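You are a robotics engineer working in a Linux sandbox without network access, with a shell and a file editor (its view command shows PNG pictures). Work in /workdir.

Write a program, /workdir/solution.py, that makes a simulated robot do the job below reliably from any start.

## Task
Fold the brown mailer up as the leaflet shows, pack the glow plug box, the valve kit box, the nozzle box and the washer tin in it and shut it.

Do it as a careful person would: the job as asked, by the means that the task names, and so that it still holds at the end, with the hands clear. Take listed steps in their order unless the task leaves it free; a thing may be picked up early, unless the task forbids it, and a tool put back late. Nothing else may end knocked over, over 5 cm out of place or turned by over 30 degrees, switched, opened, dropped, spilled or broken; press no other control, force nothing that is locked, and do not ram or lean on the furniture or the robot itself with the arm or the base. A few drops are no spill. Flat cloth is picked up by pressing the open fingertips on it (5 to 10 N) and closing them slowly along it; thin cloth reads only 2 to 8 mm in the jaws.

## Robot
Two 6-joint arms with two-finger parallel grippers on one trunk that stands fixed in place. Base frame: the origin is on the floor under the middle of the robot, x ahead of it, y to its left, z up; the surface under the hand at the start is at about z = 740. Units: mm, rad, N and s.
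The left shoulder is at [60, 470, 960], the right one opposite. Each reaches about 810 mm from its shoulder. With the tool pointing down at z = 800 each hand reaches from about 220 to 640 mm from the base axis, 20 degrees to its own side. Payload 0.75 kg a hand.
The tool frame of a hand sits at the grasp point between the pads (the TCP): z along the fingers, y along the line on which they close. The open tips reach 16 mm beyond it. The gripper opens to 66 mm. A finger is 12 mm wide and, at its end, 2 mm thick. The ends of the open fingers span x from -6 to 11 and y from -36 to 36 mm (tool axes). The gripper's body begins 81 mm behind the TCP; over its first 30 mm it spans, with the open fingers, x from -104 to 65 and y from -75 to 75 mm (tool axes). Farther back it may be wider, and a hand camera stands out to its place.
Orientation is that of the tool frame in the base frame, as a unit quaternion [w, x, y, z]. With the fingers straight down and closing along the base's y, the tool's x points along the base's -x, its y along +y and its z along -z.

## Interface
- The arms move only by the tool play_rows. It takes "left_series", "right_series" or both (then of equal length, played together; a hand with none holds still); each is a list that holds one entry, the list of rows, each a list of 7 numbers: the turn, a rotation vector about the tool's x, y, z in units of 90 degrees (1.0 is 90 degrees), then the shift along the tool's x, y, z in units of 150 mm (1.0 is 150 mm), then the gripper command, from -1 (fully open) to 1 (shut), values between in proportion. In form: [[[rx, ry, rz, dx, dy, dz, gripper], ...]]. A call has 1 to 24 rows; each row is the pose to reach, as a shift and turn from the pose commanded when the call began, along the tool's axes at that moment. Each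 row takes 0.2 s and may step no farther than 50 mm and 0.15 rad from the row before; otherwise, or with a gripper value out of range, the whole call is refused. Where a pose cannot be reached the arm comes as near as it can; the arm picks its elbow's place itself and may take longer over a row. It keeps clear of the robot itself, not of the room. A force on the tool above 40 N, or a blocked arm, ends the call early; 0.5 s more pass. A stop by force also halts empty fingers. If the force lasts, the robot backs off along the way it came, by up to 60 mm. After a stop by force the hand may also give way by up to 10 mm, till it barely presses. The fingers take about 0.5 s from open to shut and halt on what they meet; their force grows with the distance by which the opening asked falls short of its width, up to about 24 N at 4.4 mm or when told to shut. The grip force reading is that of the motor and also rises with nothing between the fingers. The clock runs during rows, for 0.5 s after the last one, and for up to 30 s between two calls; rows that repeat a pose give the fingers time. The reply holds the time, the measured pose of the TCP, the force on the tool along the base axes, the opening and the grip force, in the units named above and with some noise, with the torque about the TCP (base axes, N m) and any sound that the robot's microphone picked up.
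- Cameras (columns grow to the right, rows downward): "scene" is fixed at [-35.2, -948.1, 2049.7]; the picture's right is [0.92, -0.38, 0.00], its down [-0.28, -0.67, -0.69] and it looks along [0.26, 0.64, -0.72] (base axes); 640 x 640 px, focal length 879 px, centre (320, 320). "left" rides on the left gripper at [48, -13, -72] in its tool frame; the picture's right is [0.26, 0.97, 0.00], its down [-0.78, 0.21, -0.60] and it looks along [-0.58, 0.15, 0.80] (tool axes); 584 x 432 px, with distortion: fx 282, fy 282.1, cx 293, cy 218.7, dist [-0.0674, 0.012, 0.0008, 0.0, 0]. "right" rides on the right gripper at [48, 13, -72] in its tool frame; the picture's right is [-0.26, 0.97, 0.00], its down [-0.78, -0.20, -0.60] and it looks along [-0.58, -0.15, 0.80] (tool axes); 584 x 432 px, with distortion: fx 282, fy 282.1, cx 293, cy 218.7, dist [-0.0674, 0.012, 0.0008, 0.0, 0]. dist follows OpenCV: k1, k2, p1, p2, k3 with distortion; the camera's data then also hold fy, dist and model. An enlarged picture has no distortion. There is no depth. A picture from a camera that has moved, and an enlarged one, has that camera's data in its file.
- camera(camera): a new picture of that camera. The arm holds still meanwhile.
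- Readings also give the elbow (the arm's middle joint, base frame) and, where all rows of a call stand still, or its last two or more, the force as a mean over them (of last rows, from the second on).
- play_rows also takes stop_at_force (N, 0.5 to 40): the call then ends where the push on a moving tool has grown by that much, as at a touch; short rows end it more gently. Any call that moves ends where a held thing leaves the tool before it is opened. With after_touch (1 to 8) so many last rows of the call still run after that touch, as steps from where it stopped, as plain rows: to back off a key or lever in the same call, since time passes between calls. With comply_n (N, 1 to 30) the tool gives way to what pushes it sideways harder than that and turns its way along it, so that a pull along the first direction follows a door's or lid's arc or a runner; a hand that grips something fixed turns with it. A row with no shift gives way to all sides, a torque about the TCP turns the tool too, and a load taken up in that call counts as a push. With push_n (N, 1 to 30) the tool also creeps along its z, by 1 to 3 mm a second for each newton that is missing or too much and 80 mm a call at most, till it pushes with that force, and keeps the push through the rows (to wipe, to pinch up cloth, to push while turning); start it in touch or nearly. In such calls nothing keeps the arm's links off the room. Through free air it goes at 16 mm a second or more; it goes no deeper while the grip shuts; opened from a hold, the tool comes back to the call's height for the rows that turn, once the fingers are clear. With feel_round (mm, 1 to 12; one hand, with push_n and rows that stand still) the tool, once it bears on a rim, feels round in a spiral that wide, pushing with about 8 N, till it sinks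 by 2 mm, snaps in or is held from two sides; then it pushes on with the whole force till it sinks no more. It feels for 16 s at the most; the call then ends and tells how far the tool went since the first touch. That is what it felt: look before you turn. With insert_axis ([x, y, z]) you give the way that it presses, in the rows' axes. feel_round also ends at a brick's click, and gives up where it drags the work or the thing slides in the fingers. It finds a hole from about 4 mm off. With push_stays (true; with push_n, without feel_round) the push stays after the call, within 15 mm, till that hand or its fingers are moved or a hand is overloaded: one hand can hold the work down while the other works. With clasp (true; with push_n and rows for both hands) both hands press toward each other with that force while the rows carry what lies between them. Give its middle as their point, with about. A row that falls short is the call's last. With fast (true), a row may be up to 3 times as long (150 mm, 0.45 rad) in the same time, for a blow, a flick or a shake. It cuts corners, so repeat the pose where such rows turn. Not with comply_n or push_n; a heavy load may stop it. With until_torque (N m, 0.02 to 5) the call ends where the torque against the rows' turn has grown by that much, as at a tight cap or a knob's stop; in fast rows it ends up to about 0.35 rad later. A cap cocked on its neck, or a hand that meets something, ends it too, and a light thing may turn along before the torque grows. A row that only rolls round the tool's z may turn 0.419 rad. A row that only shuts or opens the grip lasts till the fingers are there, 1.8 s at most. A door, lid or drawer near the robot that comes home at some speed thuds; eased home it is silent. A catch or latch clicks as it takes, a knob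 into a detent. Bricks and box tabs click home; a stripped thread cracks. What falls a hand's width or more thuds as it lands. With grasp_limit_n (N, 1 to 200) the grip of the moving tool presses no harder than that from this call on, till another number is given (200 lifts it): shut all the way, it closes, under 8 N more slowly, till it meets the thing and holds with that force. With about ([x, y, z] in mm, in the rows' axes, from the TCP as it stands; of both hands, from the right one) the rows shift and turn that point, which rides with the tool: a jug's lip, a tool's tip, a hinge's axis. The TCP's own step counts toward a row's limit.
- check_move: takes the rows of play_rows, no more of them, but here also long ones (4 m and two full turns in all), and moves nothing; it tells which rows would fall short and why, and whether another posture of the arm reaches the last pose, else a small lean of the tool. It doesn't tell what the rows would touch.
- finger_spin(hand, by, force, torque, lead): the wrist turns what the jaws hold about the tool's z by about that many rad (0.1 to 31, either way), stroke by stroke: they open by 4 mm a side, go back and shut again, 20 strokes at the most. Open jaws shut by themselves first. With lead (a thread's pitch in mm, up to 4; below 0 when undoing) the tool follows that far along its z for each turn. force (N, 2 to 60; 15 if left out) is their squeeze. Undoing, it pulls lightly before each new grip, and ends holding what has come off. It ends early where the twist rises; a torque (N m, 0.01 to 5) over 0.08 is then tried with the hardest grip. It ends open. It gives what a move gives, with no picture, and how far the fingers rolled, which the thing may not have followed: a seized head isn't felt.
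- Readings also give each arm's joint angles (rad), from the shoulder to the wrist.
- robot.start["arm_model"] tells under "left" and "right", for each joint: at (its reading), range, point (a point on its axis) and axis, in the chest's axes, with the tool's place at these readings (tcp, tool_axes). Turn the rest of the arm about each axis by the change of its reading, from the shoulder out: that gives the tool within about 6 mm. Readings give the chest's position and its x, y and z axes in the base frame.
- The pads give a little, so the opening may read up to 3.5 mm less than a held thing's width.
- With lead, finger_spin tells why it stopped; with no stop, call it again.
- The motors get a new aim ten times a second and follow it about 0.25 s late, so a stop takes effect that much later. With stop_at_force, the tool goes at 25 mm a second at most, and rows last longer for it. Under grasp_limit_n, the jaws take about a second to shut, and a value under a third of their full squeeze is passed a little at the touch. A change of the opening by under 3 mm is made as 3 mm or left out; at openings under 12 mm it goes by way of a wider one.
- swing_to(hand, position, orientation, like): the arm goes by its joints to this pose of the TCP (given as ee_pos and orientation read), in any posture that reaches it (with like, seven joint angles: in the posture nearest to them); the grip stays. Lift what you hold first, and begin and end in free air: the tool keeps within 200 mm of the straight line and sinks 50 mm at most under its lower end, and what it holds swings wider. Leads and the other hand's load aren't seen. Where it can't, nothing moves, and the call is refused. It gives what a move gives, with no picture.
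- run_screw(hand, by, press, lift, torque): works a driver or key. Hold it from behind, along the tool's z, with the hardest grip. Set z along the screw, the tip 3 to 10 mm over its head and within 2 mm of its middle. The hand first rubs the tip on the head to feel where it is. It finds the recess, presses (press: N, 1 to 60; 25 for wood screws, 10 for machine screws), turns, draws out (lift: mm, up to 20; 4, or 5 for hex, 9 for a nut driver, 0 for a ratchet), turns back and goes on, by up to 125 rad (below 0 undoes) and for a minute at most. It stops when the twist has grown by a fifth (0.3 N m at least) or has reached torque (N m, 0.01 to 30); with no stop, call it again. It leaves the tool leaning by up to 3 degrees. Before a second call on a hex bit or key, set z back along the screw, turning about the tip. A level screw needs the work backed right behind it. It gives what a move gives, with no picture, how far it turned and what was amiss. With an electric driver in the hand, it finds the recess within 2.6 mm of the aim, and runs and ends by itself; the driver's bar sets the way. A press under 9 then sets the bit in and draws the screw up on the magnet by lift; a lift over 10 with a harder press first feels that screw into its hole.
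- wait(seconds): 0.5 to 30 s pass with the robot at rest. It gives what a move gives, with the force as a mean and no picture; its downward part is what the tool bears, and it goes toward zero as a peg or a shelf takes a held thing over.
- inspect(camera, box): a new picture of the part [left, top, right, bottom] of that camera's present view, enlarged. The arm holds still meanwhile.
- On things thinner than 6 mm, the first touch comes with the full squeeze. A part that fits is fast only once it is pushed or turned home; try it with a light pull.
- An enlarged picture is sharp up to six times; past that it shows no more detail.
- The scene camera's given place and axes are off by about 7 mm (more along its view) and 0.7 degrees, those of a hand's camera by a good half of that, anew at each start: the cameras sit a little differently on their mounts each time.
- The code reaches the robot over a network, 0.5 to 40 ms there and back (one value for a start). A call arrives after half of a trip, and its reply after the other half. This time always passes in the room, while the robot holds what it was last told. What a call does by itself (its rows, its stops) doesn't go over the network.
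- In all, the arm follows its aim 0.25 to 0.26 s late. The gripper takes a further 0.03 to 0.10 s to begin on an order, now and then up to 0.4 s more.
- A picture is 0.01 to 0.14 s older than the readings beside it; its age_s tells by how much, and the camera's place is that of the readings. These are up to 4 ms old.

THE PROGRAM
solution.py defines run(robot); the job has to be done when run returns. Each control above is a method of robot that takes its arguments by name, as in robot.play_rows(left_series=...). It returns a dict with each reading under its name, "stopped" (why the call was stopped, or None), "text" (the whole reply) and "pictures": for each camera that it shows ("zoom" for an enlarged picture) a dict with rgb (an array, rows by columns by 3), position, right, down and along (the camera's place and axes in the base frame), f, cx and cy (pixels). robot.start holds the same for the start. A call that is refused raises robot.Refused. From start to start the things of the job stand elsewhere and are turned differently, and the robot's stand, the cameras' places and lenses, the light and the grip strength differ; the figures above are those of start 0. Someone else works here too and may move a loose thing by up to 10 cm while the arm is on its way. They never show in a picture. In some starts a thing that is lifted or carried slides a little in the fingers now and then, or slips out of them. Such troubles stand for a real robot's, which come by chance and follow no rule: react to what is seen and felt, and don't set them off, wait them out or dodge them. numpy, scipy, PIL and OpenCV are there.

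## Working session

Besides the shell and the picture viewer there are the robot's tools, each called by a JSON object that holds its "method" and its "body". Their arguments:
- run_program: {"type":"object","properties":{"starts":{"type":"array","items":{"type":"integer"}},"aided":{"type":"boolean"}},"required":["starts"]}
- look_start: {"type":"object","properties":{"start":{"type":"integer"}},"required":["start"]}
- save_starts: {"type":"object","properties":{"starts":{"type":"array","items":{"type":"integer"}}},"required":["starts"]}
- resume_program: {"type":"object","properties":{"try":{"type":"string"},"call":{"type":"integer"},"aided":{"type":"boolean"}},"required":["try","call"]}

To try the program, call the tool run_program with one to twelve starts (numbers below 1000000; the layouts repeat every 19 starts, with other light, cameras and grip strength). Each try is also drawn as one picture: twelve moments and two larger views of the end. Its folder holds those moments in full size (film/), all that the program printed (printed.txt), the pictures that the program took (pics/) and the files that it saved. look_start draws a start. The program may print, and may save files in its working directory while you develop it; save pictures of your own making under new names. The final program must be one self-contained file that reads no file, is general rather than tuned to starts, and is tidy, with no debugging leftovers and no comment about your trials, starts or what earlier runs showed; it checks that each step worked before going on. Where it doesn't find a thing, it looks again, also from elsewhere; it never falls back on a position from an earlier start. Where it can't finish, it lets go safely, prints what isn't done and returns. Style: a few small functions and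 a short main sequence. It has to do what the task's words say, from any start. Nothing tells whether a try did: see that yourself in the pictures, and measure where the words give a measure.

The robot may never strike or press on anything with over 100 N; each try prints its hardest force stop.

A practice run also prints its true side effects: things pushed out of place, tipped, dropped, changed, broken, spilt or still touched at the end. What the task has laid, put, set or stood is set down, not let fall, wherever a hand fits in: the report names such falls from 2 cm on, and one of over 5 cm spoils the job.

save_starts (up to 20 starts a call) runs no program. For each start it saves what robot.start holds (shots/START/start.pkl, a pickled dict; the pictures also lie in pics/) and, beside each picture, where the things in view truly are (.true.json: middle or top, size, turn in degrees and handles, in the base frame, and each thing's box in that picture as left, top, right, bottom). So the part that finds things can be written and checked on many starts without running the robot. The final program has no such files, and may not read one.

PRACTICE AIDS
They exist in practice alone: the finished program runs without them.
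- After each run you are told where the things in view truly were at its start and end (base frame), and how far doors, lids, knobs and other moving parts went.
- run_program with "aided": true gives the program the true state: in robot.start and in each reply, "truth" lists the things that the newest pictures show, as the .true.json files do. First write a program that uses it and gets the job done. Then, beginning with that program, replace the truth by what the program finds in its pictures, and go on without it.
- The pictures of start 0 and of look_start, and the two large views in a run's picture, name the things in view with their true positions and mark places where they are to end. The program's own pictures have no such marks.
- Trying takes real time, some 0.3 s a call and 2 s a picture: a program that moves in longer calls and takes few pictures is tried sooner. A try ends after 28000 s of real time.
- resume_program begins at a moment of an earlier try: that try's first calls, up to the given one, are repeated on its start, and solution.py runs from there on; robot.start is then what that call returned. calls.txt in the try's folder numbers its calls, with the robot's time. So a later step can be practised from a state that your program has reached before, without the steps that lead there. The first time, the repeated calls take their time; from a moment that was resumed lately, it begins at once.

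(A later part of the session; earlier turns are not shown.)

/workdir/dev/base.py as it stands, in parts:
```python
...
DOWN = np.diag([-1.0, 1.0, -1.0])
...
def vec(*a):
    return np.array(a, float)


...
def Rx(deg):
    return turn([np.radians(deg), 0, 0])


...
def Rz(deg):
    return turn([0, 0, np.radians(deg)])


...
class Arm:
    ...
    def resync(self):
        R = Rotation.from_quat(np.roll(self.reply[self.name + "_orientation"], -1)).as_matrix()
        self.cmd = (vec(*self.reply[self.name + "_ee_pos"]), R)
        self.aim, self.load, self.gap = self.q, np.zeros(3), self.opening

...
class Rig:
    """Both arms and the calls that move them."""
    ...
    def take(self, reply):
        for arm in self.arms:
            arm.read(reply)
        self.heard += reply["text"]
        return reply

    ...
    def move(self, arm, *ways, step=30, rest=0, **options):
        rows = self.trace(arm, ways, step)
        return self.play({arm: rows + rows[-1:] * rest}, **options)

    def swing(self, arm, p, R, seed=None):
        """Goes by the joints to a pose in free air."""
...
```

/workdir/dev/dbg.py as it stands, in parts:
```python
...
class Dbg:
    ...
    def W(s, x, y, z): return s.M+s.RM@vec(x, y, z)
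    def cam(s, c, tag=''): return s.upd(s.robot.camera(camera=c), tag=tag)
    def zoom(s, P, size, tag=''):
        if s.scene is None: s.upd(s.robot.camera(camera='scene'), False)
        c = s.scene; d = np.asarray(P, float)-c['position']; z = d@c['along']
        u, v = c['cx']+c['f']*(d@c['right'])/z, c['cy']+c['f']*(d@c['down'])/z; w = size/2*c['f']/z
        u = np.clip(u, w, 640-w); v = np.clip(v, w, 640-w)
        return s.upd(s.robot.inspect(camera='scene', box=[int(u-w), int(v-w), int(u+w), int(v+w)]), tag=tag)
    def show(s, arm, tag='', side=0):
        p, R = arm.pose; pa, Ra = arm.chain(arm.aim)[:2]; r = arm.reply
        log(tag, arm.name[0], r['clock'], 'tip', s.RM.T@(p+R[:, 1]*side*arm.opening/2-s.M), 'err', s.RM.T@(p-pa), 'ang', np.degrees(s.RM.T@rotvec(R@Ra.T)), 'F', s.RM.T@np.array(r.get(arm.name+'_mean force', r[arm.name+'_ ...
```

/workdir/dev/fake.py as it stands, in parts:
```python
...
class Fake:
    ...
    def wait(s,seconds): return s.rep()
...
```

```bash
cd /workdir; cat dev/dbg.py; cat dev/e9.py; cat dev/mk.sh; cat dev/fake.py; cat dev/mont.py
```

```text
import pickle
np.set_printoptions(precision=1, suppress=True, linewidth=200)
def log(*a):
    with open('log.txt', 'a') as f: print(*a, file=f)
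class Dbg:
    def __init__(s, rig):
        s.rig = rig; s.robot = rig.robot; s.scene = None; s.T = {}
        s.upd(rig.robot.start, False)
        take = rig.take
        def take2(r):
            extra = [l for l in r['text'].split('\n') if not l.startswith(('left_', 'right_', 'chest', 'clock', 'left joints', 'right joints', 'stops so'))]
            if extra or r['stopped']: log('  TXT', r['clock'], extra, r['stopped'])
            return take(r)
        rig.take = take2
    def upd(s, r, show=True, tag=''):
        if 'scene' in r.get('pictures', {}): s.scene = r['pictures']['scene']
        T = {t['name'].replace('brown mailer ', ''): t for t in r.get('truth', []) or []}; s.T.update(T)
        if 'brown mailer' in T:
            t = T['brown mailer']; s.M = vec(*t['centre'][:2], 740); s.RM = Rz(t['yaw']+90)
        if show:
            ab = lambda n: ''.join(w[0] for w in n.split()).upper()
            log('  ', tag, ' '.join('%s=%.0f' % (ab(n), t['now']) for n, t in sorted(T.items()) if 'now' in t and abs(t['now']) > .5), [(t['centre'], t['yaw'], t['tilt']) for n, t in T.items() if n == 'brown mailer'])
        return r
    def W(s, x, y, z): return s.M+s.RM@vec(x, y, z)
    def cam(s, c, tag=''): return s.upd(s.robot.camera(camera=c), tag=tag)
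    def zoom(s, P, size, tag=''):
        if s.scene is None: s.upd(s.robot.camera(camera='scene'), False)
        c = s.scene; d = np.asarray(P, float)-c['position']; z = d@c['along']
        u, v = c['cx']+c['f']*(d@c['right'])/z, c['cy']+c['f']*(d@c['down'])/z; w = size/2*c['f']/z
        u = np.clip(u, w, 640-w); v = np.clip(v, w, 640-w)
        return s.upd(s.robot.inspect(camera='scene', box=[int(u-w), int(v-w), int(u+w), int(v+w)]), tag=tag)
    def show(s, arm, tag='', side=0):
        p, R = arm.pose; pa, Ra = arm.chain(arm.aim)[:2]; r = arm.reply
        log(tag, arm.name[0], r['clock'], 'tip', s.RM.T@(p+R[:, 1]*side*arm.opening/2-s.M), 'err', s.RM.T@(p-pa), 'ang', np.degrees(s.RM.T@rotvec(R@Ra.T)), 'F', s.RM.T@np.array(r.get(arm.name+'_mean force', r[arm.name+'_wrist_force'])), 'op', arm.opening, r[arm.name+'_finger_force'])
def run(robot):
    rig = Rig(robot); d = Dbg(rig); L, Rt = rig.arms
    L.zero = vec(-10.42, -12.45, 16.8, 44.39, -31.78, 29.46)/1000; Rt.zero = vec(-8.47, 1.78, -2.83, 23.02, -1.35, -53.94)/1000
    M, RM = d.M, d.RM; W = lambda *a: M+RM@vec(*a)
    Rr = RM@Rz(50)@Ry(-45)@Rz(-50)@DOWN
    R = RM@Rx(-45)@DOWN; T = R@vec(0, 33, 0)
    rig.swing(L, W(175, 110, 140), R)
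    rig.swing(Rt, W(100, -20, 120), Rr)
    rig.move(Rt, (W(150, 20, 15), None, 0), rest=1)
    rig.move(Rt, (W(150, 20, 3),), (None, None, None, vec(0, 0, -9)), (None, None, None, vec(0, 0, -18)), step=4, rest=1); d.show(Rt); d.cam('left')
    M, RM = d.M, d.RM
    rig.move(L, (W(175, 144, 15)-T, R, 66), rest=1)
    rig.move(L, (W(175, 144, 0)-T,), (None, None, None, vec(0, 0, -3)), step=4, rest=1); d.show(L, '', 1)
    rig.move(L, (W(175, 132, 0)-T,), step=3, rest=1); d.show(L, '', 1)
    for n in (4, 8):
        rig.move(L, (None, None, None, RM@vec(0, -n, -3)), rest=1)
    d.show(L, '', 1)
    def at(a, n, r=50):
        c, s = np.cos(np.radians(a)), np.sin(np.radians(a))
        return (W(175, 81+r*c, 2+r*s)-T, None, None, RM@vec(0, -n*c, -n*s))
    for a in (3, 10, 15, 20, 25, 30, 35, 40, 45):
        rig.move(L, at(a, 9), step=3, rest=1); d.show(L, str(a), 1)
        d.cam('left')
    rig.move(L, at(45, 0, 65)); d.cam('left', 'free')
    rig.take(robot.wait(seconds=5)); d.cam('left', 'free5')
    for top in (70, 90, 120, 150, 170):
        rig.move(L, at(0, 0, 62), at(2, 0, 40), step=10)
        rig.move(L, *[at(a, 0, 40) for a in range(10, top+1, 10)], step=8, rest=1); d.show(L, str(top), 1); d.cam('left', str(top))
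        rig.move(L, *[at(a, 0, 40) for a in range(top-10, 5, -10)], step=8, rest=1); d.cam('left', 'free')
        if top == 90: break
    rig.take(robot.wait(seconds=20)); d.cam('left', 'free20')
#!/bin/bash
cd /workdir/dev; cat "$@" > /workdir/solution.py
# dry run of solution.py against a kinematic stand-in, to catch slips before a real try
import sys,pickle,json,numpy as np,os
os.chdir('/tmp'); open('log.txt','w').close()
ns={}; exec(open('/workdir/solution.py').read(),ns)
from scipy.spatial.transform import Rotation as Rot
class Fake:
    class Refused(Exception): pass
    def __init__(s,n):
        s.start=pickle.load(open(f'/workdir/shots/{n}/start.pkl','rb')); s.start['truth']=json.load(open(f'/workdir/shots/{n}/pics/000_scene.true.json'))['things']
        s.r=dict(s.start); s.A={h:ns['Arm'](h,s.start) for h in ('left','right')}; s.t=0; s.calls=0
    def set(s,h,p,R,q=None):
        a=s.A[h]; a.cmd=(p,R); q,m=a.solve(p+R@ns['TIP'],R,a.raw if q is None else q); a.raw=q
        s.r[h+'_joint angles']=np.insert(q,2,0).tolist(); s.r[h+'_ee_pos']=p.tolist(); s.r[h+'_orientation']=np.roll(Rot.from_matrix(R).as_quat(),1).tolist()
    def rep(s): s.calls+=1; s.r['clock']=round(s.t,1); s.r['text']='clock'; return dict(s.r)
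    def play_rows(s,left_series=None,right_series=None,**k):
        for h,S in (('left',left_series),('right',right_series)):
            if S is None: continue
            p0,R0=s.A[h].cmd; pp,RR=p0,R0; n=len(S[0])
            for row in S[0]:
                p=p0+R0@np.array(row[3:6])*150; R=R0@Rot.from_rotvec(np.array(row[:3])*np.pi/2).as_matrix()
                assert np.linalg.norm(p-pp)<50 and Rot.from_matrix(RR.T@R).magnitude()<.15,('step',p-pp,Rot.from_matrix(RR.T@R).magnitude())
                s.set(h,p,R); pp,RR=p,R; s.r[h+'_opening']=33*(1-row[6])
        s.t+=.5+.2*n; return s.rep()
    def swing_to(s,hand,position,orientation,like=None):
        s.set(hand,np.array(position),Rot.from_quat(np.roll(orientation,-1)).as_matrix(),np.delete(like,2)); s.t+=3; return s.rep()
    def wait(s,seconds): return s.rep()
    def camera(s,camera): return dict(s.r)
    def inspect(s,camera,box): return dict(s.r,pictures={'zoom':s.start['pictures'][camera]})
for n in sys.argv[1:]:
    f=Fake(int(n)); ns['run'](f); print('ok',n,f.calls,'calls',round(f.t),'s')
import sys,glob,cv2,numpy as np,os
# usage: mont.py run_dir|last pattern cols cell [from to]
d=sys.argv[1]
if d=='last': d=sorted(glob.glob('/workdir/runs/*'))[-1]
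elif not os.path.isdir(d): d=glob.glob('/workdir/runs/'+d+'*')[0]
fs=sorted(glob.glob(d+'/pics/'+sys.argv[2]+'.png')); fs=[f for f in fs if '/000_' not in f]
cols=int(sys.argv[3]); cell=int(sys.argv[4])
if len(sys.argv)>5:
    if ',' in sys.argv[5]: fs=[fs[int(i)] for i in sys.argv[5].split(',') if i]
    else: fs=fs[int(sys.argv[5]):(int(sys.argv[6]) if len(sys.argv)>6 else None)]
ims=[]
for f in fs:
    im=cv2.imread(f); s=cell/max(im.shape[:2]); im=cv2.resize(im,None,fx=s,fy=s,interpolation=cv2.INTER_AREA)
    g=float(os.environ.get('GAMMA',0.75)); im=(255*(im/255.)**g).astype('u1')
    o=np.zeros((cell,cell,3),'u1'); o[:im.shape[0],:im.shape[1]]=im[:cell,:cell]; cv2.putText(o,os.path.basename(f)[:-4],(3,14),0,.45,(0,255,255)); ims.append(o)
while len(ims)%cols: ims.append(ims[0]*0)
cv2.imwrite('/workdir/pics/m.png',np.vstack([np.hstack(ims[i:i+cols]) for i in range(0,len(ims),cols)])); print(len(fs),d)
```

View /workdir/pics/m.png

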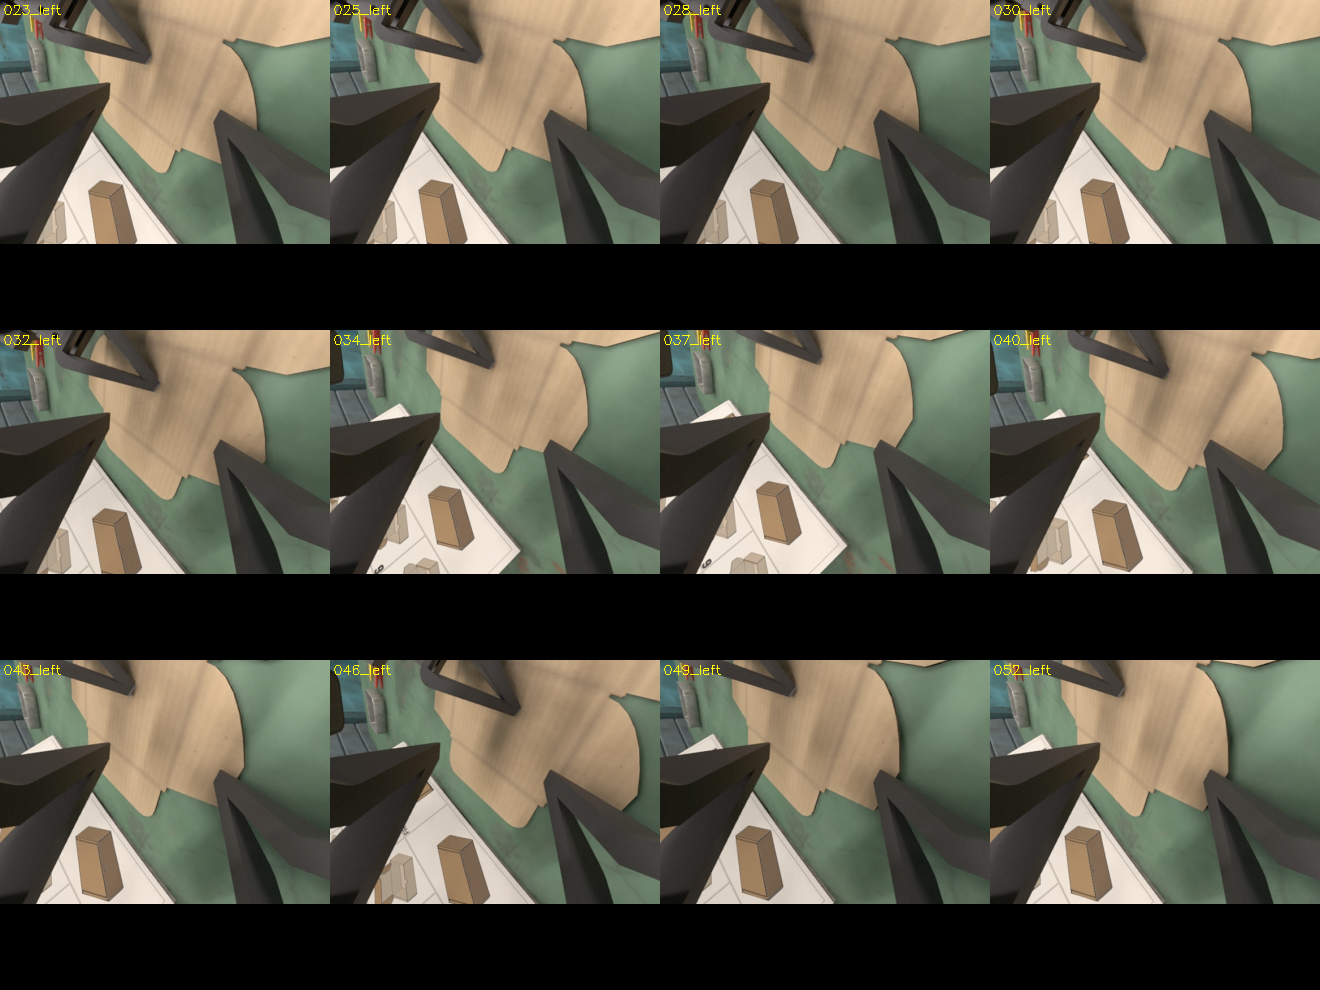

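View /workdir/start0/pics/000_scene.png

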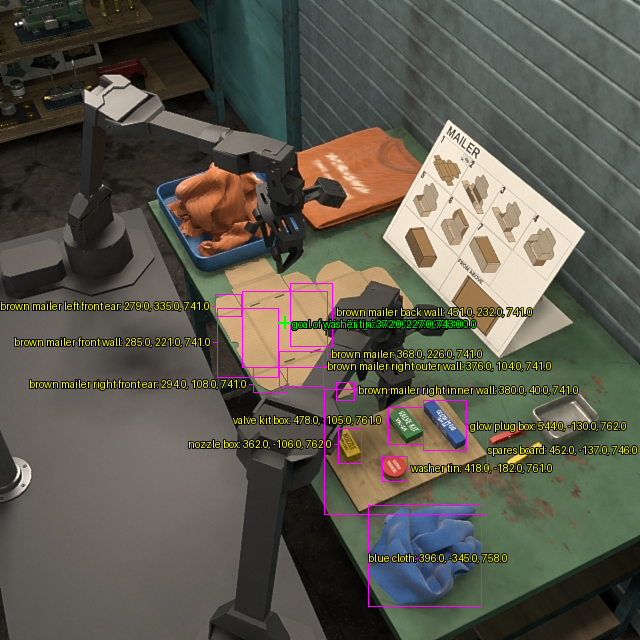

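```bash
cd /workdir; cat runs/013_start5/log.txt | cut -c1-220 | tail -50; ls pics runs/013_start5; python3 -c "
import json
for t in json.load(open('shots/5/pics/000_scene.true.json'))['things']: print(t)
" | cut -c1-330
```

```text
 r 7.5 tip [152.6  20.4   6.6] err [2.6 0.4 3.6] ang [ 0.  -0.2  0.3] F [-6.4 -4.9 18.1] op 0.0 25.2
     [([373.0, 10.0, 742.0], -89.0, 0)]
 l 10.8 tip [175.6 143.1   3.9] err [ 0.4 -0.6  4. ] ang [-0.4 -0.3 -0.2] F [-10.3   4.9   8.2] op 65.7 0.0
 l 12.5 tip [181.2 140.4   3.6] err [6.3 8.6 3.6] ang [-0.3 -0.3  0.6] F [-11.3   9.1   9. ] op 65.7 0.1
 l 14.3 tip [177.1 129.4   3.4] err [ 1.7 -2.6  3.4] ang [-0.1 -0.6 -0.3] F [-7.3 10.1  6.2] op 66.0 0.1
3 l 15.4 tip [178.  128.7   8.4] err [ 2.6 -2.1  3.8] ang [-0.3 -0.8 -0.2] F [10.5  4.  -5.7] op 66.0 0.7
    LLW=4 [([373.0, 10.0, 742.0], -89.0, 0)]
10 l 16.7 tip [177.9 128.3  13. ] err [ 2.5 -1.8  2.5] ang [-0.4 -0.9 -0.2] F [ 8.6  2.3 -6.2] op 66.0 0.0
    LLW=10 [([373.0, 10.0, 742.0], -89.0, 0)]
15 l 17.9 tip [157.5 104.4  15.7] err [-18.5 -24.6   1. ] ang [-0.7  0.4 -2.8] F [ 0.9  0.4 -4.5] op 66.0 0.1
     [([373.0, 10.0, 742.0], -89.0, 0)]
20 l 19.0 tip [158.9 104.4  19.2] err [-17.1 -23.3   0.4] ang [-0.6  0.1 -2.6] F [ 0.5 -0.1 -5.1] op 66.0 0.1
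     [([373.0, 10.0, 742.0], -89.0, 0)]
25 l 20.1 tip [158.8 105.2  21.3] err [-17.  -21.   -1.7] ang [-0.4  0.4 -2.3] F [ 1.5 -1.1 -5. ] op 66.0 0.0
     [([373.0, 10.0, 742.0], -89.0, 0)]
30 l 21.3 tip [159.3 105.7  23.5] err [-16.5 -18.6  -3.5] ang [-0.1  0.6 -2.3] F [-1.3  0.3 -4.2] op 66.0 0.1
     [([373.0, 10.0, 742.0], -89.0, 0)]
35 l 22.4 tip [159.7 105.3  24.8] err [-16.  -16.6  -5.9] ang [-0.1  0.7 -2.3] F [-0.4  0.2 -5.3] op 66.0 0.1
     [([373.0, 10.0, 742.0], -89.0, 0)]
40 l 23.5 tip [160.5 103.9  27. ] err [-15.  -15.5  -7.2] ang [ 0.2  0.8 -2.1] F [-2.1  1.5 -5.7] op 66.0 0.2
     [([373.0, 10.0, 742.0], -89.0, 0)]
45 l 24.6 tip [161.6 102.3  29.5] err [-14.  -14.1  -7.9] ang [ 0.2  0.7 -2.1] F [ 1.4 -0.4 -4.3] op 66.0 0.0
     [([373.0, 10.0, 742.0], -89.0, 0)]
   free  [([373.0, 10.0, 742.0], -89.0, 0)]
   free5  [([373.0, 10.0, 742.0], -89.0, 0)]
70 l 35.2 tip [173.9  93.1  41.5] err [-1.4 -1.6  2. ] ang [-0.1 -0.2 -0.5] F [-10.9   5.9   2.8] op 66.0 0.0
   70  [([373.0, 10.0, 742.0], -89.0, 0)]
   free  [([373.0, 10.0, 742.0], -89.0, 0)]
90 l 41.4 tip [173.6  79.8  43.4] err [-1.6 -1.1  1.5] ang [-0.3 -0.1 -0.4] F [-10.9   7.2   1.8] op 66.0 0.1
   90 LLW=4 [([374.0, 11.0, 742.0], -90.0, 0)]
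   free LLW=4 [([374.0, 11.0, 742.0], -90.0, 0)]
   free20 LLW=4 [([374.0, 11.0, 742.0], -90.0, 0)]
pics:
m.png
rect.png
scenes0.png
scenes1.png
scenes2.png
scenes3.png
scenes4.png

runs/013_start5:
calls.txt
film
film.png
log.txt
pics
printed.txt
solution.py
{'name': 'brown mailer', 'centre': [372.0, 10.0, 741.0], 'size': [186.0, 108.0, 3.0], 'yaw': -89.0, 'tilt': 0, 'foot_top_z': [740.0, 743.0], 'box': [234, 261, 365, 381]}
{'name': 'glow plug box', 'centre': [288.0, -296.0, 762.0], 'size': [104.0, 22.0, 20.0], 'yaw': 87.0, 'tilt': 0, 'foot_top_z': [752.0, 772.0], 'box': [353, 468, 416, 550]}
{'name': 'brown mailer inside', 'top': [376.0, 10.0, 743.0], 'size': [142.0, 81.0], 'yaw': -89.0}
{'name': 'valve kit box', 'centre': [348.0, -333.0, 761.0], 'size': [62.0, 36.0, 18.0], 'yaw': 87.0, 'tilt': 0, 'foot_top_z': [752.0, 770.0], 'box': [412, 474, 467, 534]}
{'name': 'nozzle box', 'centre': [462.0, -354.0, 762.0], 'size': [58.0, 26.0, 20.0], 'yaw': 81.0, 'tilt': 0, 'foot_top_z': [752.0, 772.0], 'box': [494, 439, 519, 470]}
{'name': 'washer tin', 'centre': [422.0, -269.0, 761.0], 'size': [43.0, 43.0, 18.0], 'yaw': 84.0, 'tilt': 0, 'foot_top_z': [752.0, 770.0], 'box': [432, 415, 466, 450]}
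{'name': 'brown mailer front wall', 'centre': [290.0, 8.0, 741.0], 'moves': 'turns', 'axis': [-0.02, 1.0, 0.0], 'pivot': [318.0, 9.0, 741.0], 'now': 0.0, 'shut_open': [90.0, 0.0], 'box': [204, 297, 305, 402]}
{'name': 'brown mailer right front ear', 'centre': [293.0, -105.0, 741.0], 'handles': [[297.0, -124.0, 741.0]], 'moves': 'turns', 'axis': [-1.0, -0.02, 0.0], 'pivot': [290.0, -82.0, 741.0], 'now': -0.0, 'shut_open': [90.0, 0.0], 'box': [273, 380, 323, 421]}
{'name': 'spares board', 'centre': [379.0, -306.0, 746.0], 'size': [170.0, 260.0, 12.0], 'yaw': 84.0, 'tilt': 0, 'foot_top_z': [740.0, 752.0], 'box': [324, 381, 525, 581]}
{'name': 'blue cloth', 'centre': [291.0, -491.0, 758.0], 'corners': [[198.0, -492.0, 742.0], [260.0, -570.0, 765.0], [414.0, -477.0, 751.0], [282.0, -402.0, 755.0]], 'top_z': 798.0, 'own_corners': [[414.0, -477.0, 751.0], [360.0, -548.0, 741.0], [197.0, -462.0, 741.0], [310.0, -402.0, 748.0]], 'lies_open': 0.26, 'box': [495, 564
{'name': 'brown mailer right outer wall', 'centre': [375.0, -113.0, 741.0], 'moves': 'turns', 'axis': [-1.0, -0.02, 0.0], 'pivot': [374.0, -84.0, 741.0], 'now': -0.0, 'shut_open': [90.0, 0.0], 'box': [306, 341, 391, 411]}
{'name': 'brown mailer left front ear', 'centre': [289.0, 122.0, 741.0], 'handles': [[292.0, 140.0, 741.0]], 'moves': 'turns', 'axis': [1.0, 0.02, 0.0], 'pivot': [287.0, 98.0, 741.0], 'now': -0.0, 'shut_open': [90.0, 0.0], 'box': [196, 278, 233, 315]}
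{'name': 'brown mailer right wall top', 'centre': [375.0, -145.0, 741.0], 'moves': 'turns', 'axis': [-1.0, -0.02, 0.0], 'pivot': [375.0, -142.0, 741.0], 'now': 0.0, 'shut_open': [90.0, 0.0], 'box': [333, 370, 392, 413]}
{'name': 'brown mailer left outer wall', 'centre': [370.0, 132.0, 741.0], 'moves': 'turns', 'axis': [1.0, 0.02, 0.0], 'pivot': [371.0, 103.0, 741.0], 'now': -0.0, 'shut_open': [90.0, 0.0], 'box': [213, 252, 290, 295]}
{'name': 'brown mailer back wall', 'centre': [456.0, 11.0, 741.0], 'moves': 'turns', 'axis': [0.02, -1.0, 0.0], 'pivot': [426.0, 11.0, 741.0], 'now': -0.0, 'shut_open': [90.0, 0.0], 'box': [292, 245, 393, 340]}
{'name': 'brown mailer right inner wall', 'centre': [376.0, -177.0, 741.0], 'handles': [[376.0, -198.0, 741.0]], 'moves': 'turns', 'axis': [-1.0, -0.02, 0.0], 'pivot': [375.0, -148.0, 741.0], 'now': 0.0, 'shut_open': [90.0, 0.0], 'box': [336, 373, 416, 442]}
```

```bash
cd /workdir; tail -4 runs/013_start5/calls.txt | cut -c1-200; cat > dev/e10.py <<'E'
def run(robot):
    rig = Rig(robot); d = Dbg(rig); L, Rt = rig.arms
    L.zero = vec(-10.42, -12.45, 16.8, 44.39, -31.78, 29.46)/1000; Rt.zero = vec(-8.47, 1.78, -2.83, 23.02, -1.35, -53.94)/1000
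    L.resync(); Rt.resync()
    d.cam('left')
    M, RM = vec(374, 11, 740), Rz(0.5); d.M, d.RM = M, RM; W = lambda *a: M+RM@vec(*a)
    R = RM@Rx(-45)@DOWN; T = R@vec(0, 33, 0)
    rig.swing(L, W(175, 150, 25)-T, R, L.q)
    def at(a, r=50, n=0):
        c, s = np.cos(np.radians(a)), np.sin(np.radians(a))
        return (W(175, 81+r*c, 2+r*s)-T, None, None, RM@vec(0, -n*c, -n*s))
    for top in (15, 25, 40, 60, 90, 110, 130, 150):
        if top < 45:
            rig.move(L, (W(175, 146, 0)-T,), (None, None, None, vec(0, 0, -3)), step=6, rest=1)
            rig.move(L, (W(175, 118, 0)-T,), step=4, rest=1); d.show(L, 'under', 1); d.cam('left', 'under')
        rig.move(L, *[at(a, 38) for a in np.linspace(10, top, 2+top//10)], step=8, rest=1); d.show(L, str(top), 1); d.cam('left', str(top))
        if top in (90,): d.zoom(W(150, 80, 20), 250)
        rig.move(L, *[at(a, 38) for a in np.linspace(top, max(10, top-70), 2+top//15)], at(max(10, top-70), 64), step=8, rest=1); d.cam('left', 'free')
        if top >= 45: rig.move(L, at(10, 64), at(10, 38), step=10)
    rig.take(robot.wait(seconds=20)); d.cam('left', 'free20')
E
cd dev; ./mk.sh base.py dbg.py e10.py
```

```text
41 43.7 s play_rows
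42 43.7 s camera
43 64.2 s wait
44 64.2 s camera
```

{"method": "resume_program", "body": {"try": "013_start5", "call": 44, "aided": true}}

```text
start 5: the program ran to its end; ended at 154 s after 52 calls; force stops 0; side effects: mailer lid is still touched; picture: runs/014_start5/film.png
truly, at the start (base frame, mm): brown mailer middle [372.0, 10.0, 741.0], turned -89.0 degrees; glow plug box middle [288.0, -296.0, 762.0], turned 87.0 degrees; brown mailer inside top [376.0, 10.0, 743.0], turned -89.0 degrees; valve kit box middle [348.0, -333.0, 761.0], turned 87.0 degrees; nozzle box middle [462.0, -354.0, 762.0], turned 81.0 degrees; washer tin middle [422.0, -269.0, 761.0], turned 84.0 degrees; brown mailer front wall middle [290.0, 8.0, 741.0], turned to 0.0 degrees (shut 90.0, open 0.0); brown mailer right front ear middle [293.0, -105.0, 741.0], turned to -0.0 degrees (shut 90.0, open 0.0); spares board middle [379.0, -306.0, 746.0], turned 84.0 degrees; blue cloth middle [291.0, -491.0, 758.0], its own corners [[414.0, -477.0, 751.0], [360.0, -548.0, 741.0], [197.0, -462.0, 741.0], [310.0, -402.0, 748.0]], 26% lying open; brown mailer right outer wall middle [375.0, -113.0, 741.0], turned to -0.0 degrees (shut 90.0, open 0.0); brown mailer left front ear middle [289.0, 122.0, 741.0], turned to -0.0 degrees (shut 90.0, open 0.0); brown mailer right wall top middle [375.0, -145.0, 741.0], turned to 0.0 degrees (shut 90.0, open 0.0); brown mailer left outer wall middle [370.0, 132.0, 741.0], turned to -0.0 degrees (shut 90.0, open 0.0); brown mailer back wall middle [456.0, 11.0, 741.0], turned to -0.0 degrees (shut 90.0, open 0.0); brown mailer right inner wall middle [376.0, -177.0, 741.0], turned to 0.0 degrees (shut 90.0, open 0.0)
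truly, at the end (base frame, mm): brown mailer middle [374.0, 12.0, 742.0], turned -90.0 degrees; glow plug box middle [288.0, -296.0, 762.0], turned 87.0 degrees; brown mailer inside top [378.0, 12.0, 743.0], turned -90.0 degrees; valve kit box middle [348.0, -333.0, 761.0], turned 87.0 degrees; nozzle box middle [462.0, -354.0, 762.0], turned 81.0 degrees; washer tin middle [422.0, -269.0, 761.0], turned 84.0 degrees; brown mailer lid middle [539.0, 12.0, 741.0], turned to 0.0 degrees (shut 90.0, open 0.0); brown mailer left lid wing middle [539.0, 100.0, 762.0], turned to 74.7 degrees (shut 90.0, open 0.0); brown mailer back wall middle [458.0, 12.0, 741.0], turned to -0.0 degrees (shut 90.0, open 0.0); brown mailer left back ear middle [456.0, 125.0, 742.0], turned to 0.1 degrees (shut 90.0, open 0.0); brown mailer tuck flap middle [617.0, 12.0, 742.0], turned to 0.0 degrees (shut 90.0, open 0.0); brown mailer right lid wing middle [540.0, -91.0, 742.0], turned to 0.0 degrees (shut 90.0, open 0.0); brown mailer right back ear middle [456.0, -102.0, 742.0], turned to 0.0 degrees (shut 90.0, open 0.0); brown mailer left outer wall middle [374.0, 134.0, 742.0], turned to 0.0 degrees (shut 90.0, open 0.0); brown mailer left wall top middle [374.0, 166.0, 742.0], turned to -0.0 degrees (shut 90.0, open 0.0); brown mailer left inner wall middle [374.0, 198.0, 742.0], turned to 0.0 degrees (shut 90.0, open 0.0)
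truly, parts that move: brown mailer front wall turns from 90 (shut) to 0 (open) degrees: 0 at the start, 0 to 0 on the way, 0 at the end; brown mailer right front ear turns from 90 (shut) to 0 (open) degrees: -0 at the start, -0 to -0 on the way, -0 at the end; brown mailer right outer wall turns from 90 (shut) to 0 (open) degrees: -0 at the start, -0 to -0 on the way, -0 at the end; brown mailer left front ear turns from 90 (shut) to 0 (open) degrees: -0 at the start, -0 to -0 on the way, -0 at the end; brown mailer right wall top turns from 90 (shut) to 0 (open) degrees: 0 at the start, 0 to 0 on the way, 0 at the end; brown mailer left outer wall turns from 90 (shut) to 0 (open) degrees: -0 at the start, -0 to -0 on the way, 0 at the end; brown mailer back wall turns from 90 (shut) to 0 (open) degrees: -0 at the start, -0 to -0 on the way, -0 at the end; brown mailer right inner wall turns from 90 (shut) to 0 (open) degrees: 0 at the start, 0 to 0 on the way, 0 at the end
```

```bash
cd /workdir; cat runs/014_start5/log.txt | cut -c1-170; python3 dev/mont.py last '*' 5 300 0 25
```

```text
    LLW=4 [([374.0, 11.0, 742.0], -90.0, 0)]
under l 69.3 tip [186.1 132.6   2.8] err [11.5 14.5  2.7] ang [ 0.3 -0.7  1.5] F [-9.2  9.1  8.8] op 66.0 0.0
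   under LLW=4 [([374.0, 11.0, 742.0], -90.0, 0)]
15 l 70.9 tip [178.8 125.1  10.9] err [ 4.8  5.9 -0.9] ang [-0.  -0.3  0.4] F [12.5 -2.1 -7.3] op 66.0 0.0
   15 LLW=15 [([374.0, 11.0, 742.0], -90.0, 0)]
   free LLW=7 [([374.0, 11.0, 742.0], -90.0, 0)]
under l 76.8 tip [184.  133.4   3.7] err [10.2 13.9  3.6] ang [ 0.1 -0.5  1. ] F [-10.1   8.7   7.4] op 66.0 0.1
   under LLW=7 [([374.0, 11.0, 742.0], -90.0, 0)]
25 l 78.8 tip [177.9 122.3  17.3] err [ 4.   5.2 -0.9] ang [ 0.3 -0.1  0.4] F [ 0.3  3.7 -5.5] op 66.0 0.0
   25 LLW=24 [([374.0, 11.0, 742.0], -90.0, 0)]
   free LLW=8 [([374.0, 11.0, 742.0], -90.0, 0)]
under l 84.8 tip [185.1 134.5   3.6] err [11.3 14.9  3.6] ang [ 0.1 -0.7  1.1] F [-10.2  10.8   9.1] op 66.0 0.0
   under LLW=8 [([374.0, 11.0, 742.0], -90.0, 0)]
40 l 86.9 tip [176.7 117.1  24.6] err [ 2.7  5.3 -2. ] ang [ 0.3 -0.  -0.1] F [ 2.1  1.1 -6.4] op 66.0 0.0
   40 LLW=34 [([374.0, 11.0, 742.0], -90.0, 0)]
   free LLW=14 [([374.0, 11.0, 742.0], -90.0, 0)]
60 l 92.2 tip [178.4 107.6  34.7] err [ 4.4  6.  -0.3] ang [0.3 0.  0.3] F [-1.4  3.3 -3.8] op 66.0 0.1
   60 LLW=52 [([374.0, 11.0, 742.0], -90.0, 0)]
   free LLW=24 [([374.0, 11.0, 742.0], -90.0, 0)]
90 l 99.2 tip [177.6  87.3  41.1] err [3.4 4.7 1.1] ang [-0.  -0.2  0.1] F [-13.2   8.1   2.3] op 66.0 0.0
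   90 LLW=84 [([374.0, 11.0, 742.0], -90.0, 0)]
    LLW=84 [([374.0, 11.0, 742.0], -90.0, 0)]
   free LLW=41 [([374.0, 12.0, 742.0], -90.0, 0)]
110 l 107.2 tip [179.   73.4  39.9] err [4.4 4.9 2.2] ang [-0.  -0.4  0. ] F [-12.9   9.7   3.1] op 66.0 0.0
   110 LLW=102 [([374.0, 12.0, 742.0], -90.0, 0)]
   free LLW=51 [([374.0, 12.0, 742.0], -90.0, 0)]
130 l 116.2 tip [181.   61.9  34.7] err [6.4 4.9 3.7] ang [-0.2 -0.6  0.4] F [-13.9   8.7   5.3] op 66.0 0.1
   130 LLW=123 [([374.0, 12.0, 742.0], -90.0, 0)]
   free LLW=63 [([374.0, 12.0, 742.0], -90.0, 0)]
150 l 126.3 tip [180.   50.8  26.9] err [5.2 2.3 6. ] ang [-0.1 -0.9  0.3] F [-7.2  5.   4. ] op 66.0 0.0
   150 LLW=144 [([374.0, 12.0, 742.0], -90.0, 0)]
   free LLW=75 [([374.0, 12.0, 742.0], -90.0, 0)]
   free20 LLW=75 [([374.0, 12.0, 742.0], -90.0, 0)]
24 /workdir/runs/014_start5
```

View /workdir/pics/m.png

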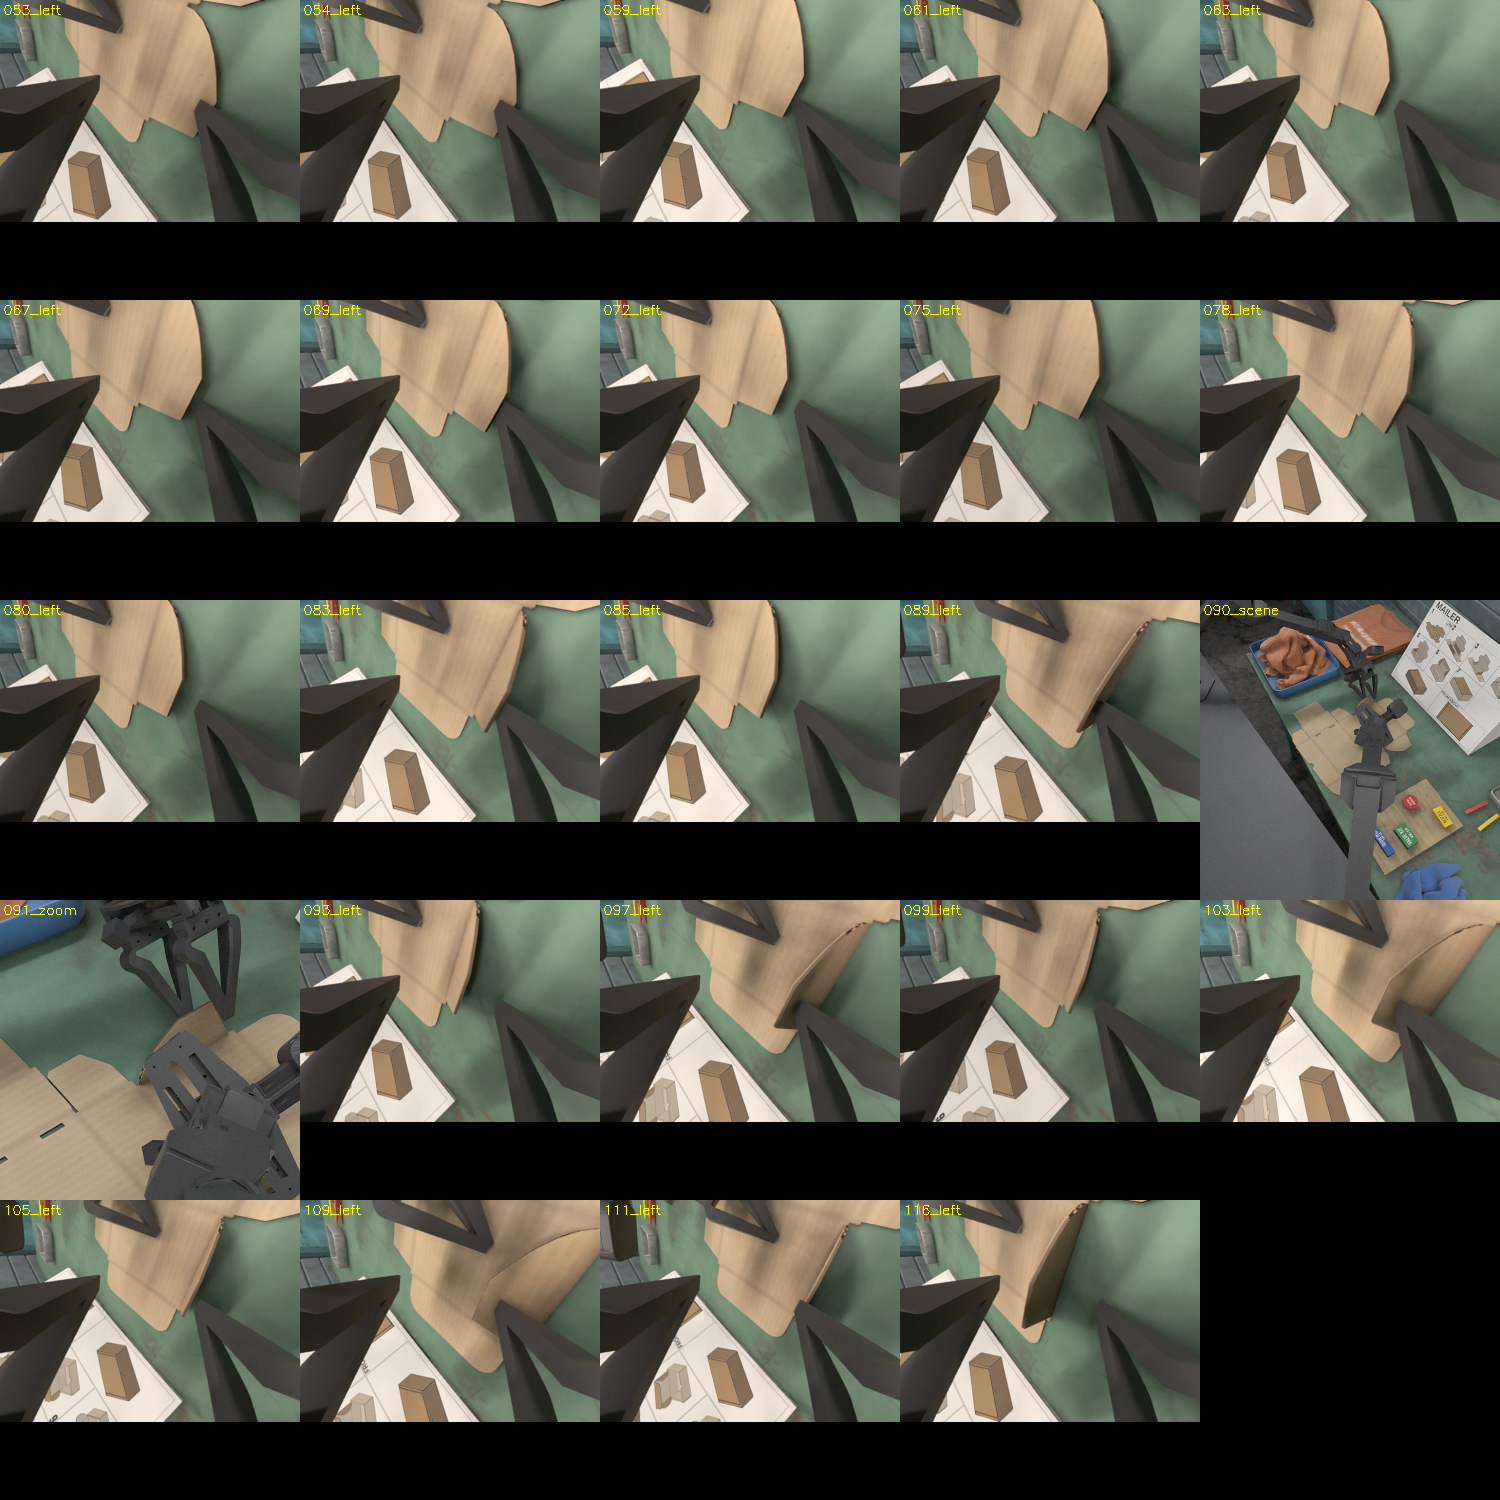

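```bash
cd /workdir; cat > dev/maps.py <<'E'
import pickle,cv2,numpy as np,json,sys
ims=[]
for n in map(int,sys.argv[1:]):
    s=pickle.load(open(f'/workdir/shots/{n}/start.pkl','rb')); c=s['pictures']['scene']
    k=0.45; W,H=int(1150*k),int(850*k)
    u,v=np.meshgrid(np.arange(W),np.arange(H)); P=np.stack([900-v/k,750-u/k,np.full(u.shape,740.)],-1)
    d=P-np.array(c['position']); z=d@np.array(c['along'])
    im=cv2.remap(np.ascontiguousarray(c['rgb'][...,::-1]),(c['cx']+c['f']*(d@np.array(c['right']))/z).astype('f4'),(c['cy']+c['f']*(d@np.array(c['down']))/z).astype('f4'),cv2.INTER_LINEAR)
    im=(255*(im/255.)**.75).astype('u1')
    px=lambda x,y:(int((750-y)*k),int((900-x)*k))
    for y,col in((470,(0,255,255)),(-470,(255,0,255))):
        for r in(590,740): cv2.circle(im,px(60,y),int(r*k),col,1)
    cv2.putText(im,str(n),(5,20),0,.7,(255,255,255),2); ims.append(im)
while len(ims)%3: ims.append(ims[0]*0)
cv2.imwrite('/workdir/pics/m.png',np.vstack([np.hstack(ims[i:i+3]) for i in range(0,len(ims),3)]))
E
python3 dev/maps.py 0 2 4 5 7 11 12 13 15 17 8 18
```

```text
(no output)
```

View /workdir/pics/m.png

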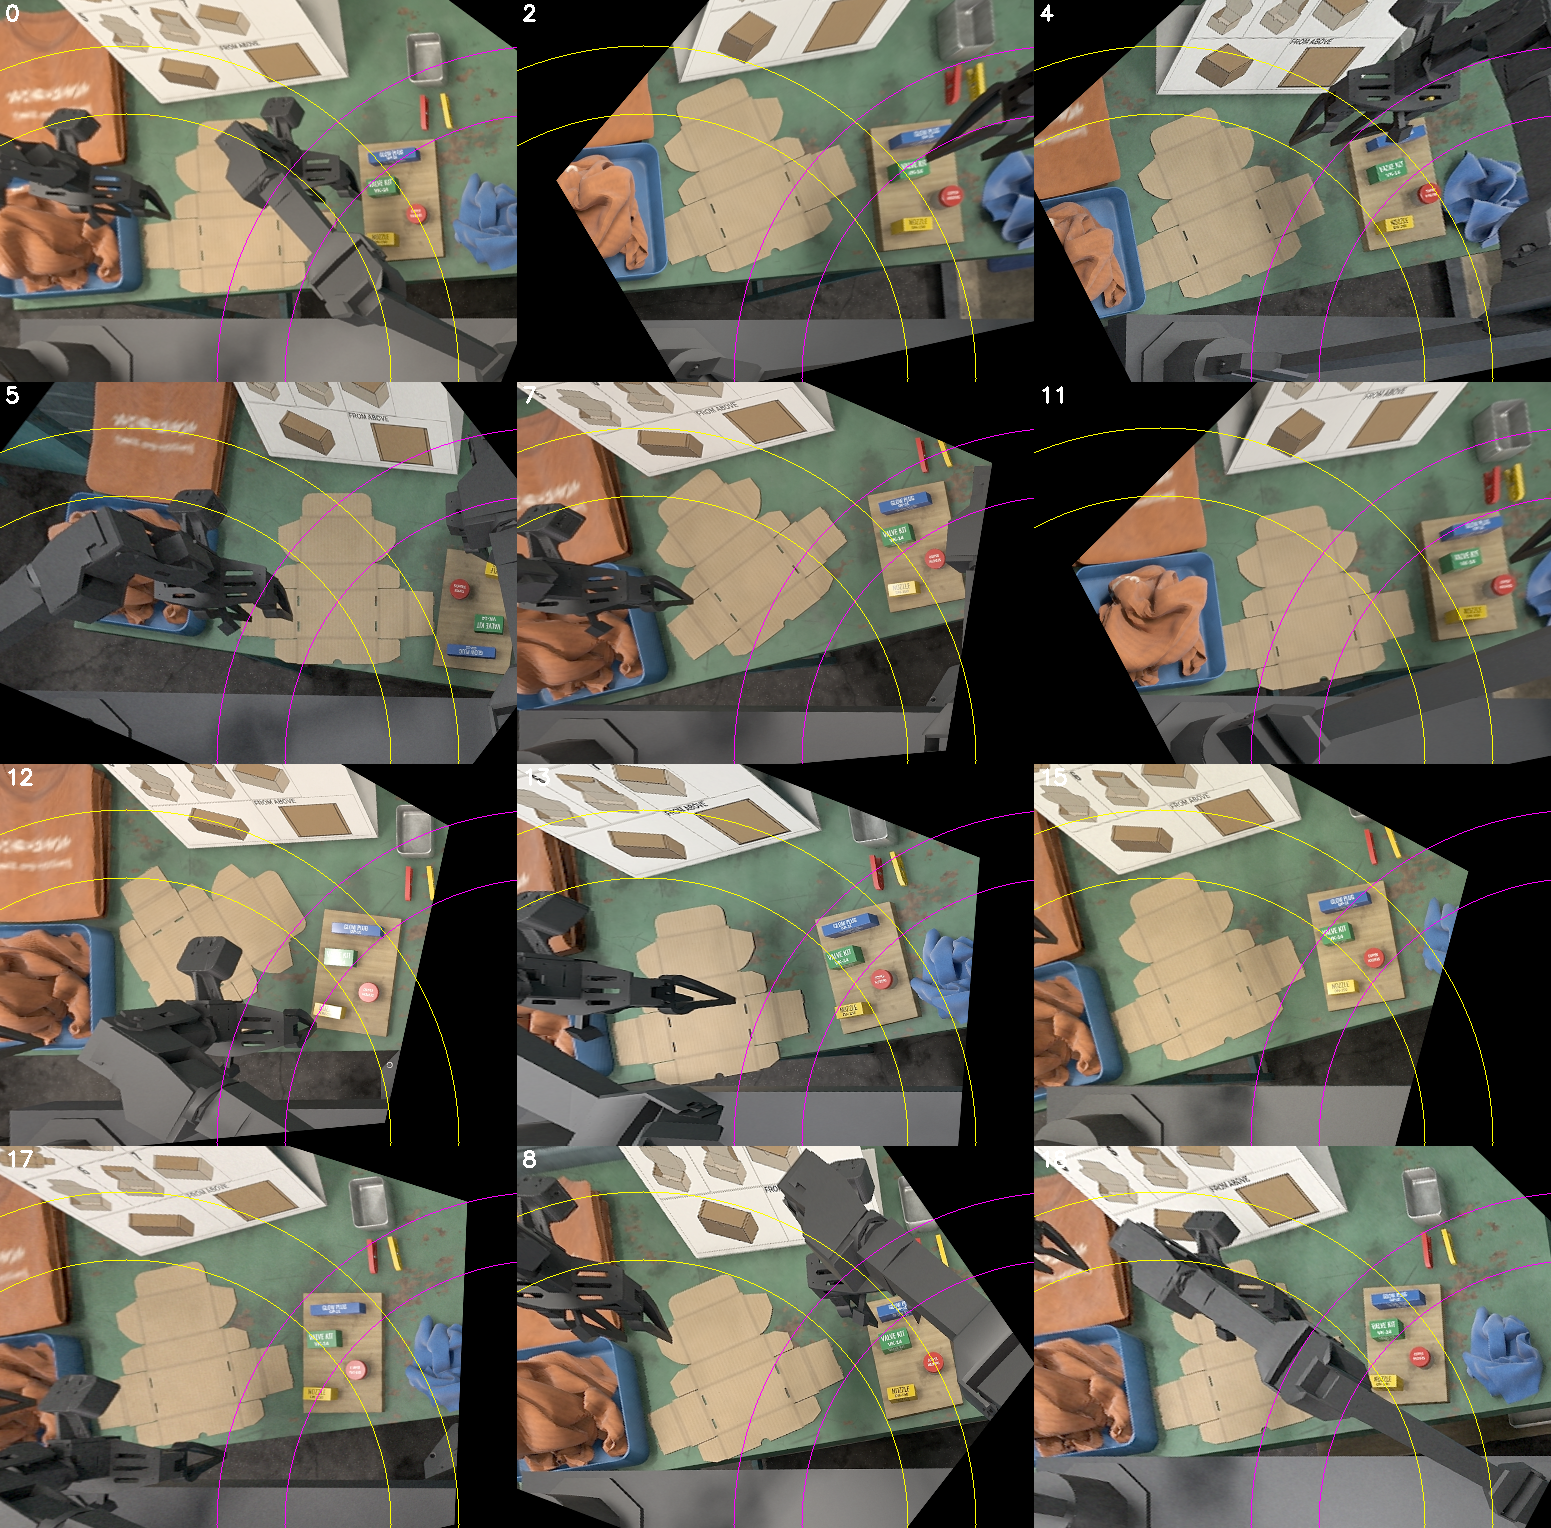

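```bash
cd /workdir; tail -2 runs/014_start5/calls.txt | cut -c1-200; cat > dev/e11.py <<'E'
def run(robot):
    rig = Rig(robot); d = Dbg(rig); L, Rt = rig.arms
    L.zero = vec(-10.42, -12.45, 16.8, 44.39, -31.78, 29.46)/1000; Rt.zero = vec(-8.47, 1.78, -2.83, 23.02, -1.35, -53.94)/1000
    L.resync(); Rt.resync()
    d.cam('left')
    M, RM = vec(374, 12, 740), Rz(0.5); d.M, d.RM = M, RM; W = lambda *a: M+RM@vec(*a)
    R = RM@Rx(-45)@DOWN; T = R@vec(0, 33, 0)
    rig.swing(L, W(175, 115, 40)-T, R, L.q)
    def at(a, r=50, n=0):
        c, s = np.cos(np.radians(a)), np.sin(np.radians(a))
        return (W(175, 81+r*c, 2+r*s)-T, None, None, RM@vec(0, -n*c, -n*s))
    arc = lambda a, b: [at(x, 38) for x in np.linspace(a, b, 2+int(abs(b-a))//12)]
    for top, hold in ((150, 0), (150, 25), (150, 0), (165, 0), (175, 0), (185, 0), (200, 0)):
        rig.move(L, *arc(50, top), step=10, rest=1); d.show(L, str(top), 1)
        if hold: rig.take(robot.wait(seconds=hold))
        d.cam('left', str(top))
        rig.move(L, *arc(top, 50), step=10, rest=1); d.cam('left', 'free')
    rig.move(L, at(50, 66), at(90, 66), at(130, 66), at(130, 38))
    for low in (70, 45, 20):
        rig.move(L, *arc(120, low), step=10, rest=1); d.show(L, str(low), 1); d.cam('left', str(low))
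        rig.move(L, *arc(low, 125), step=10, rest=1); d.cam('left', 'free')
E
cd dev; ./mk.sh base.py dbg.py e11.py
```

```text
95 153.5 s wait
96 153.5 s camera
```

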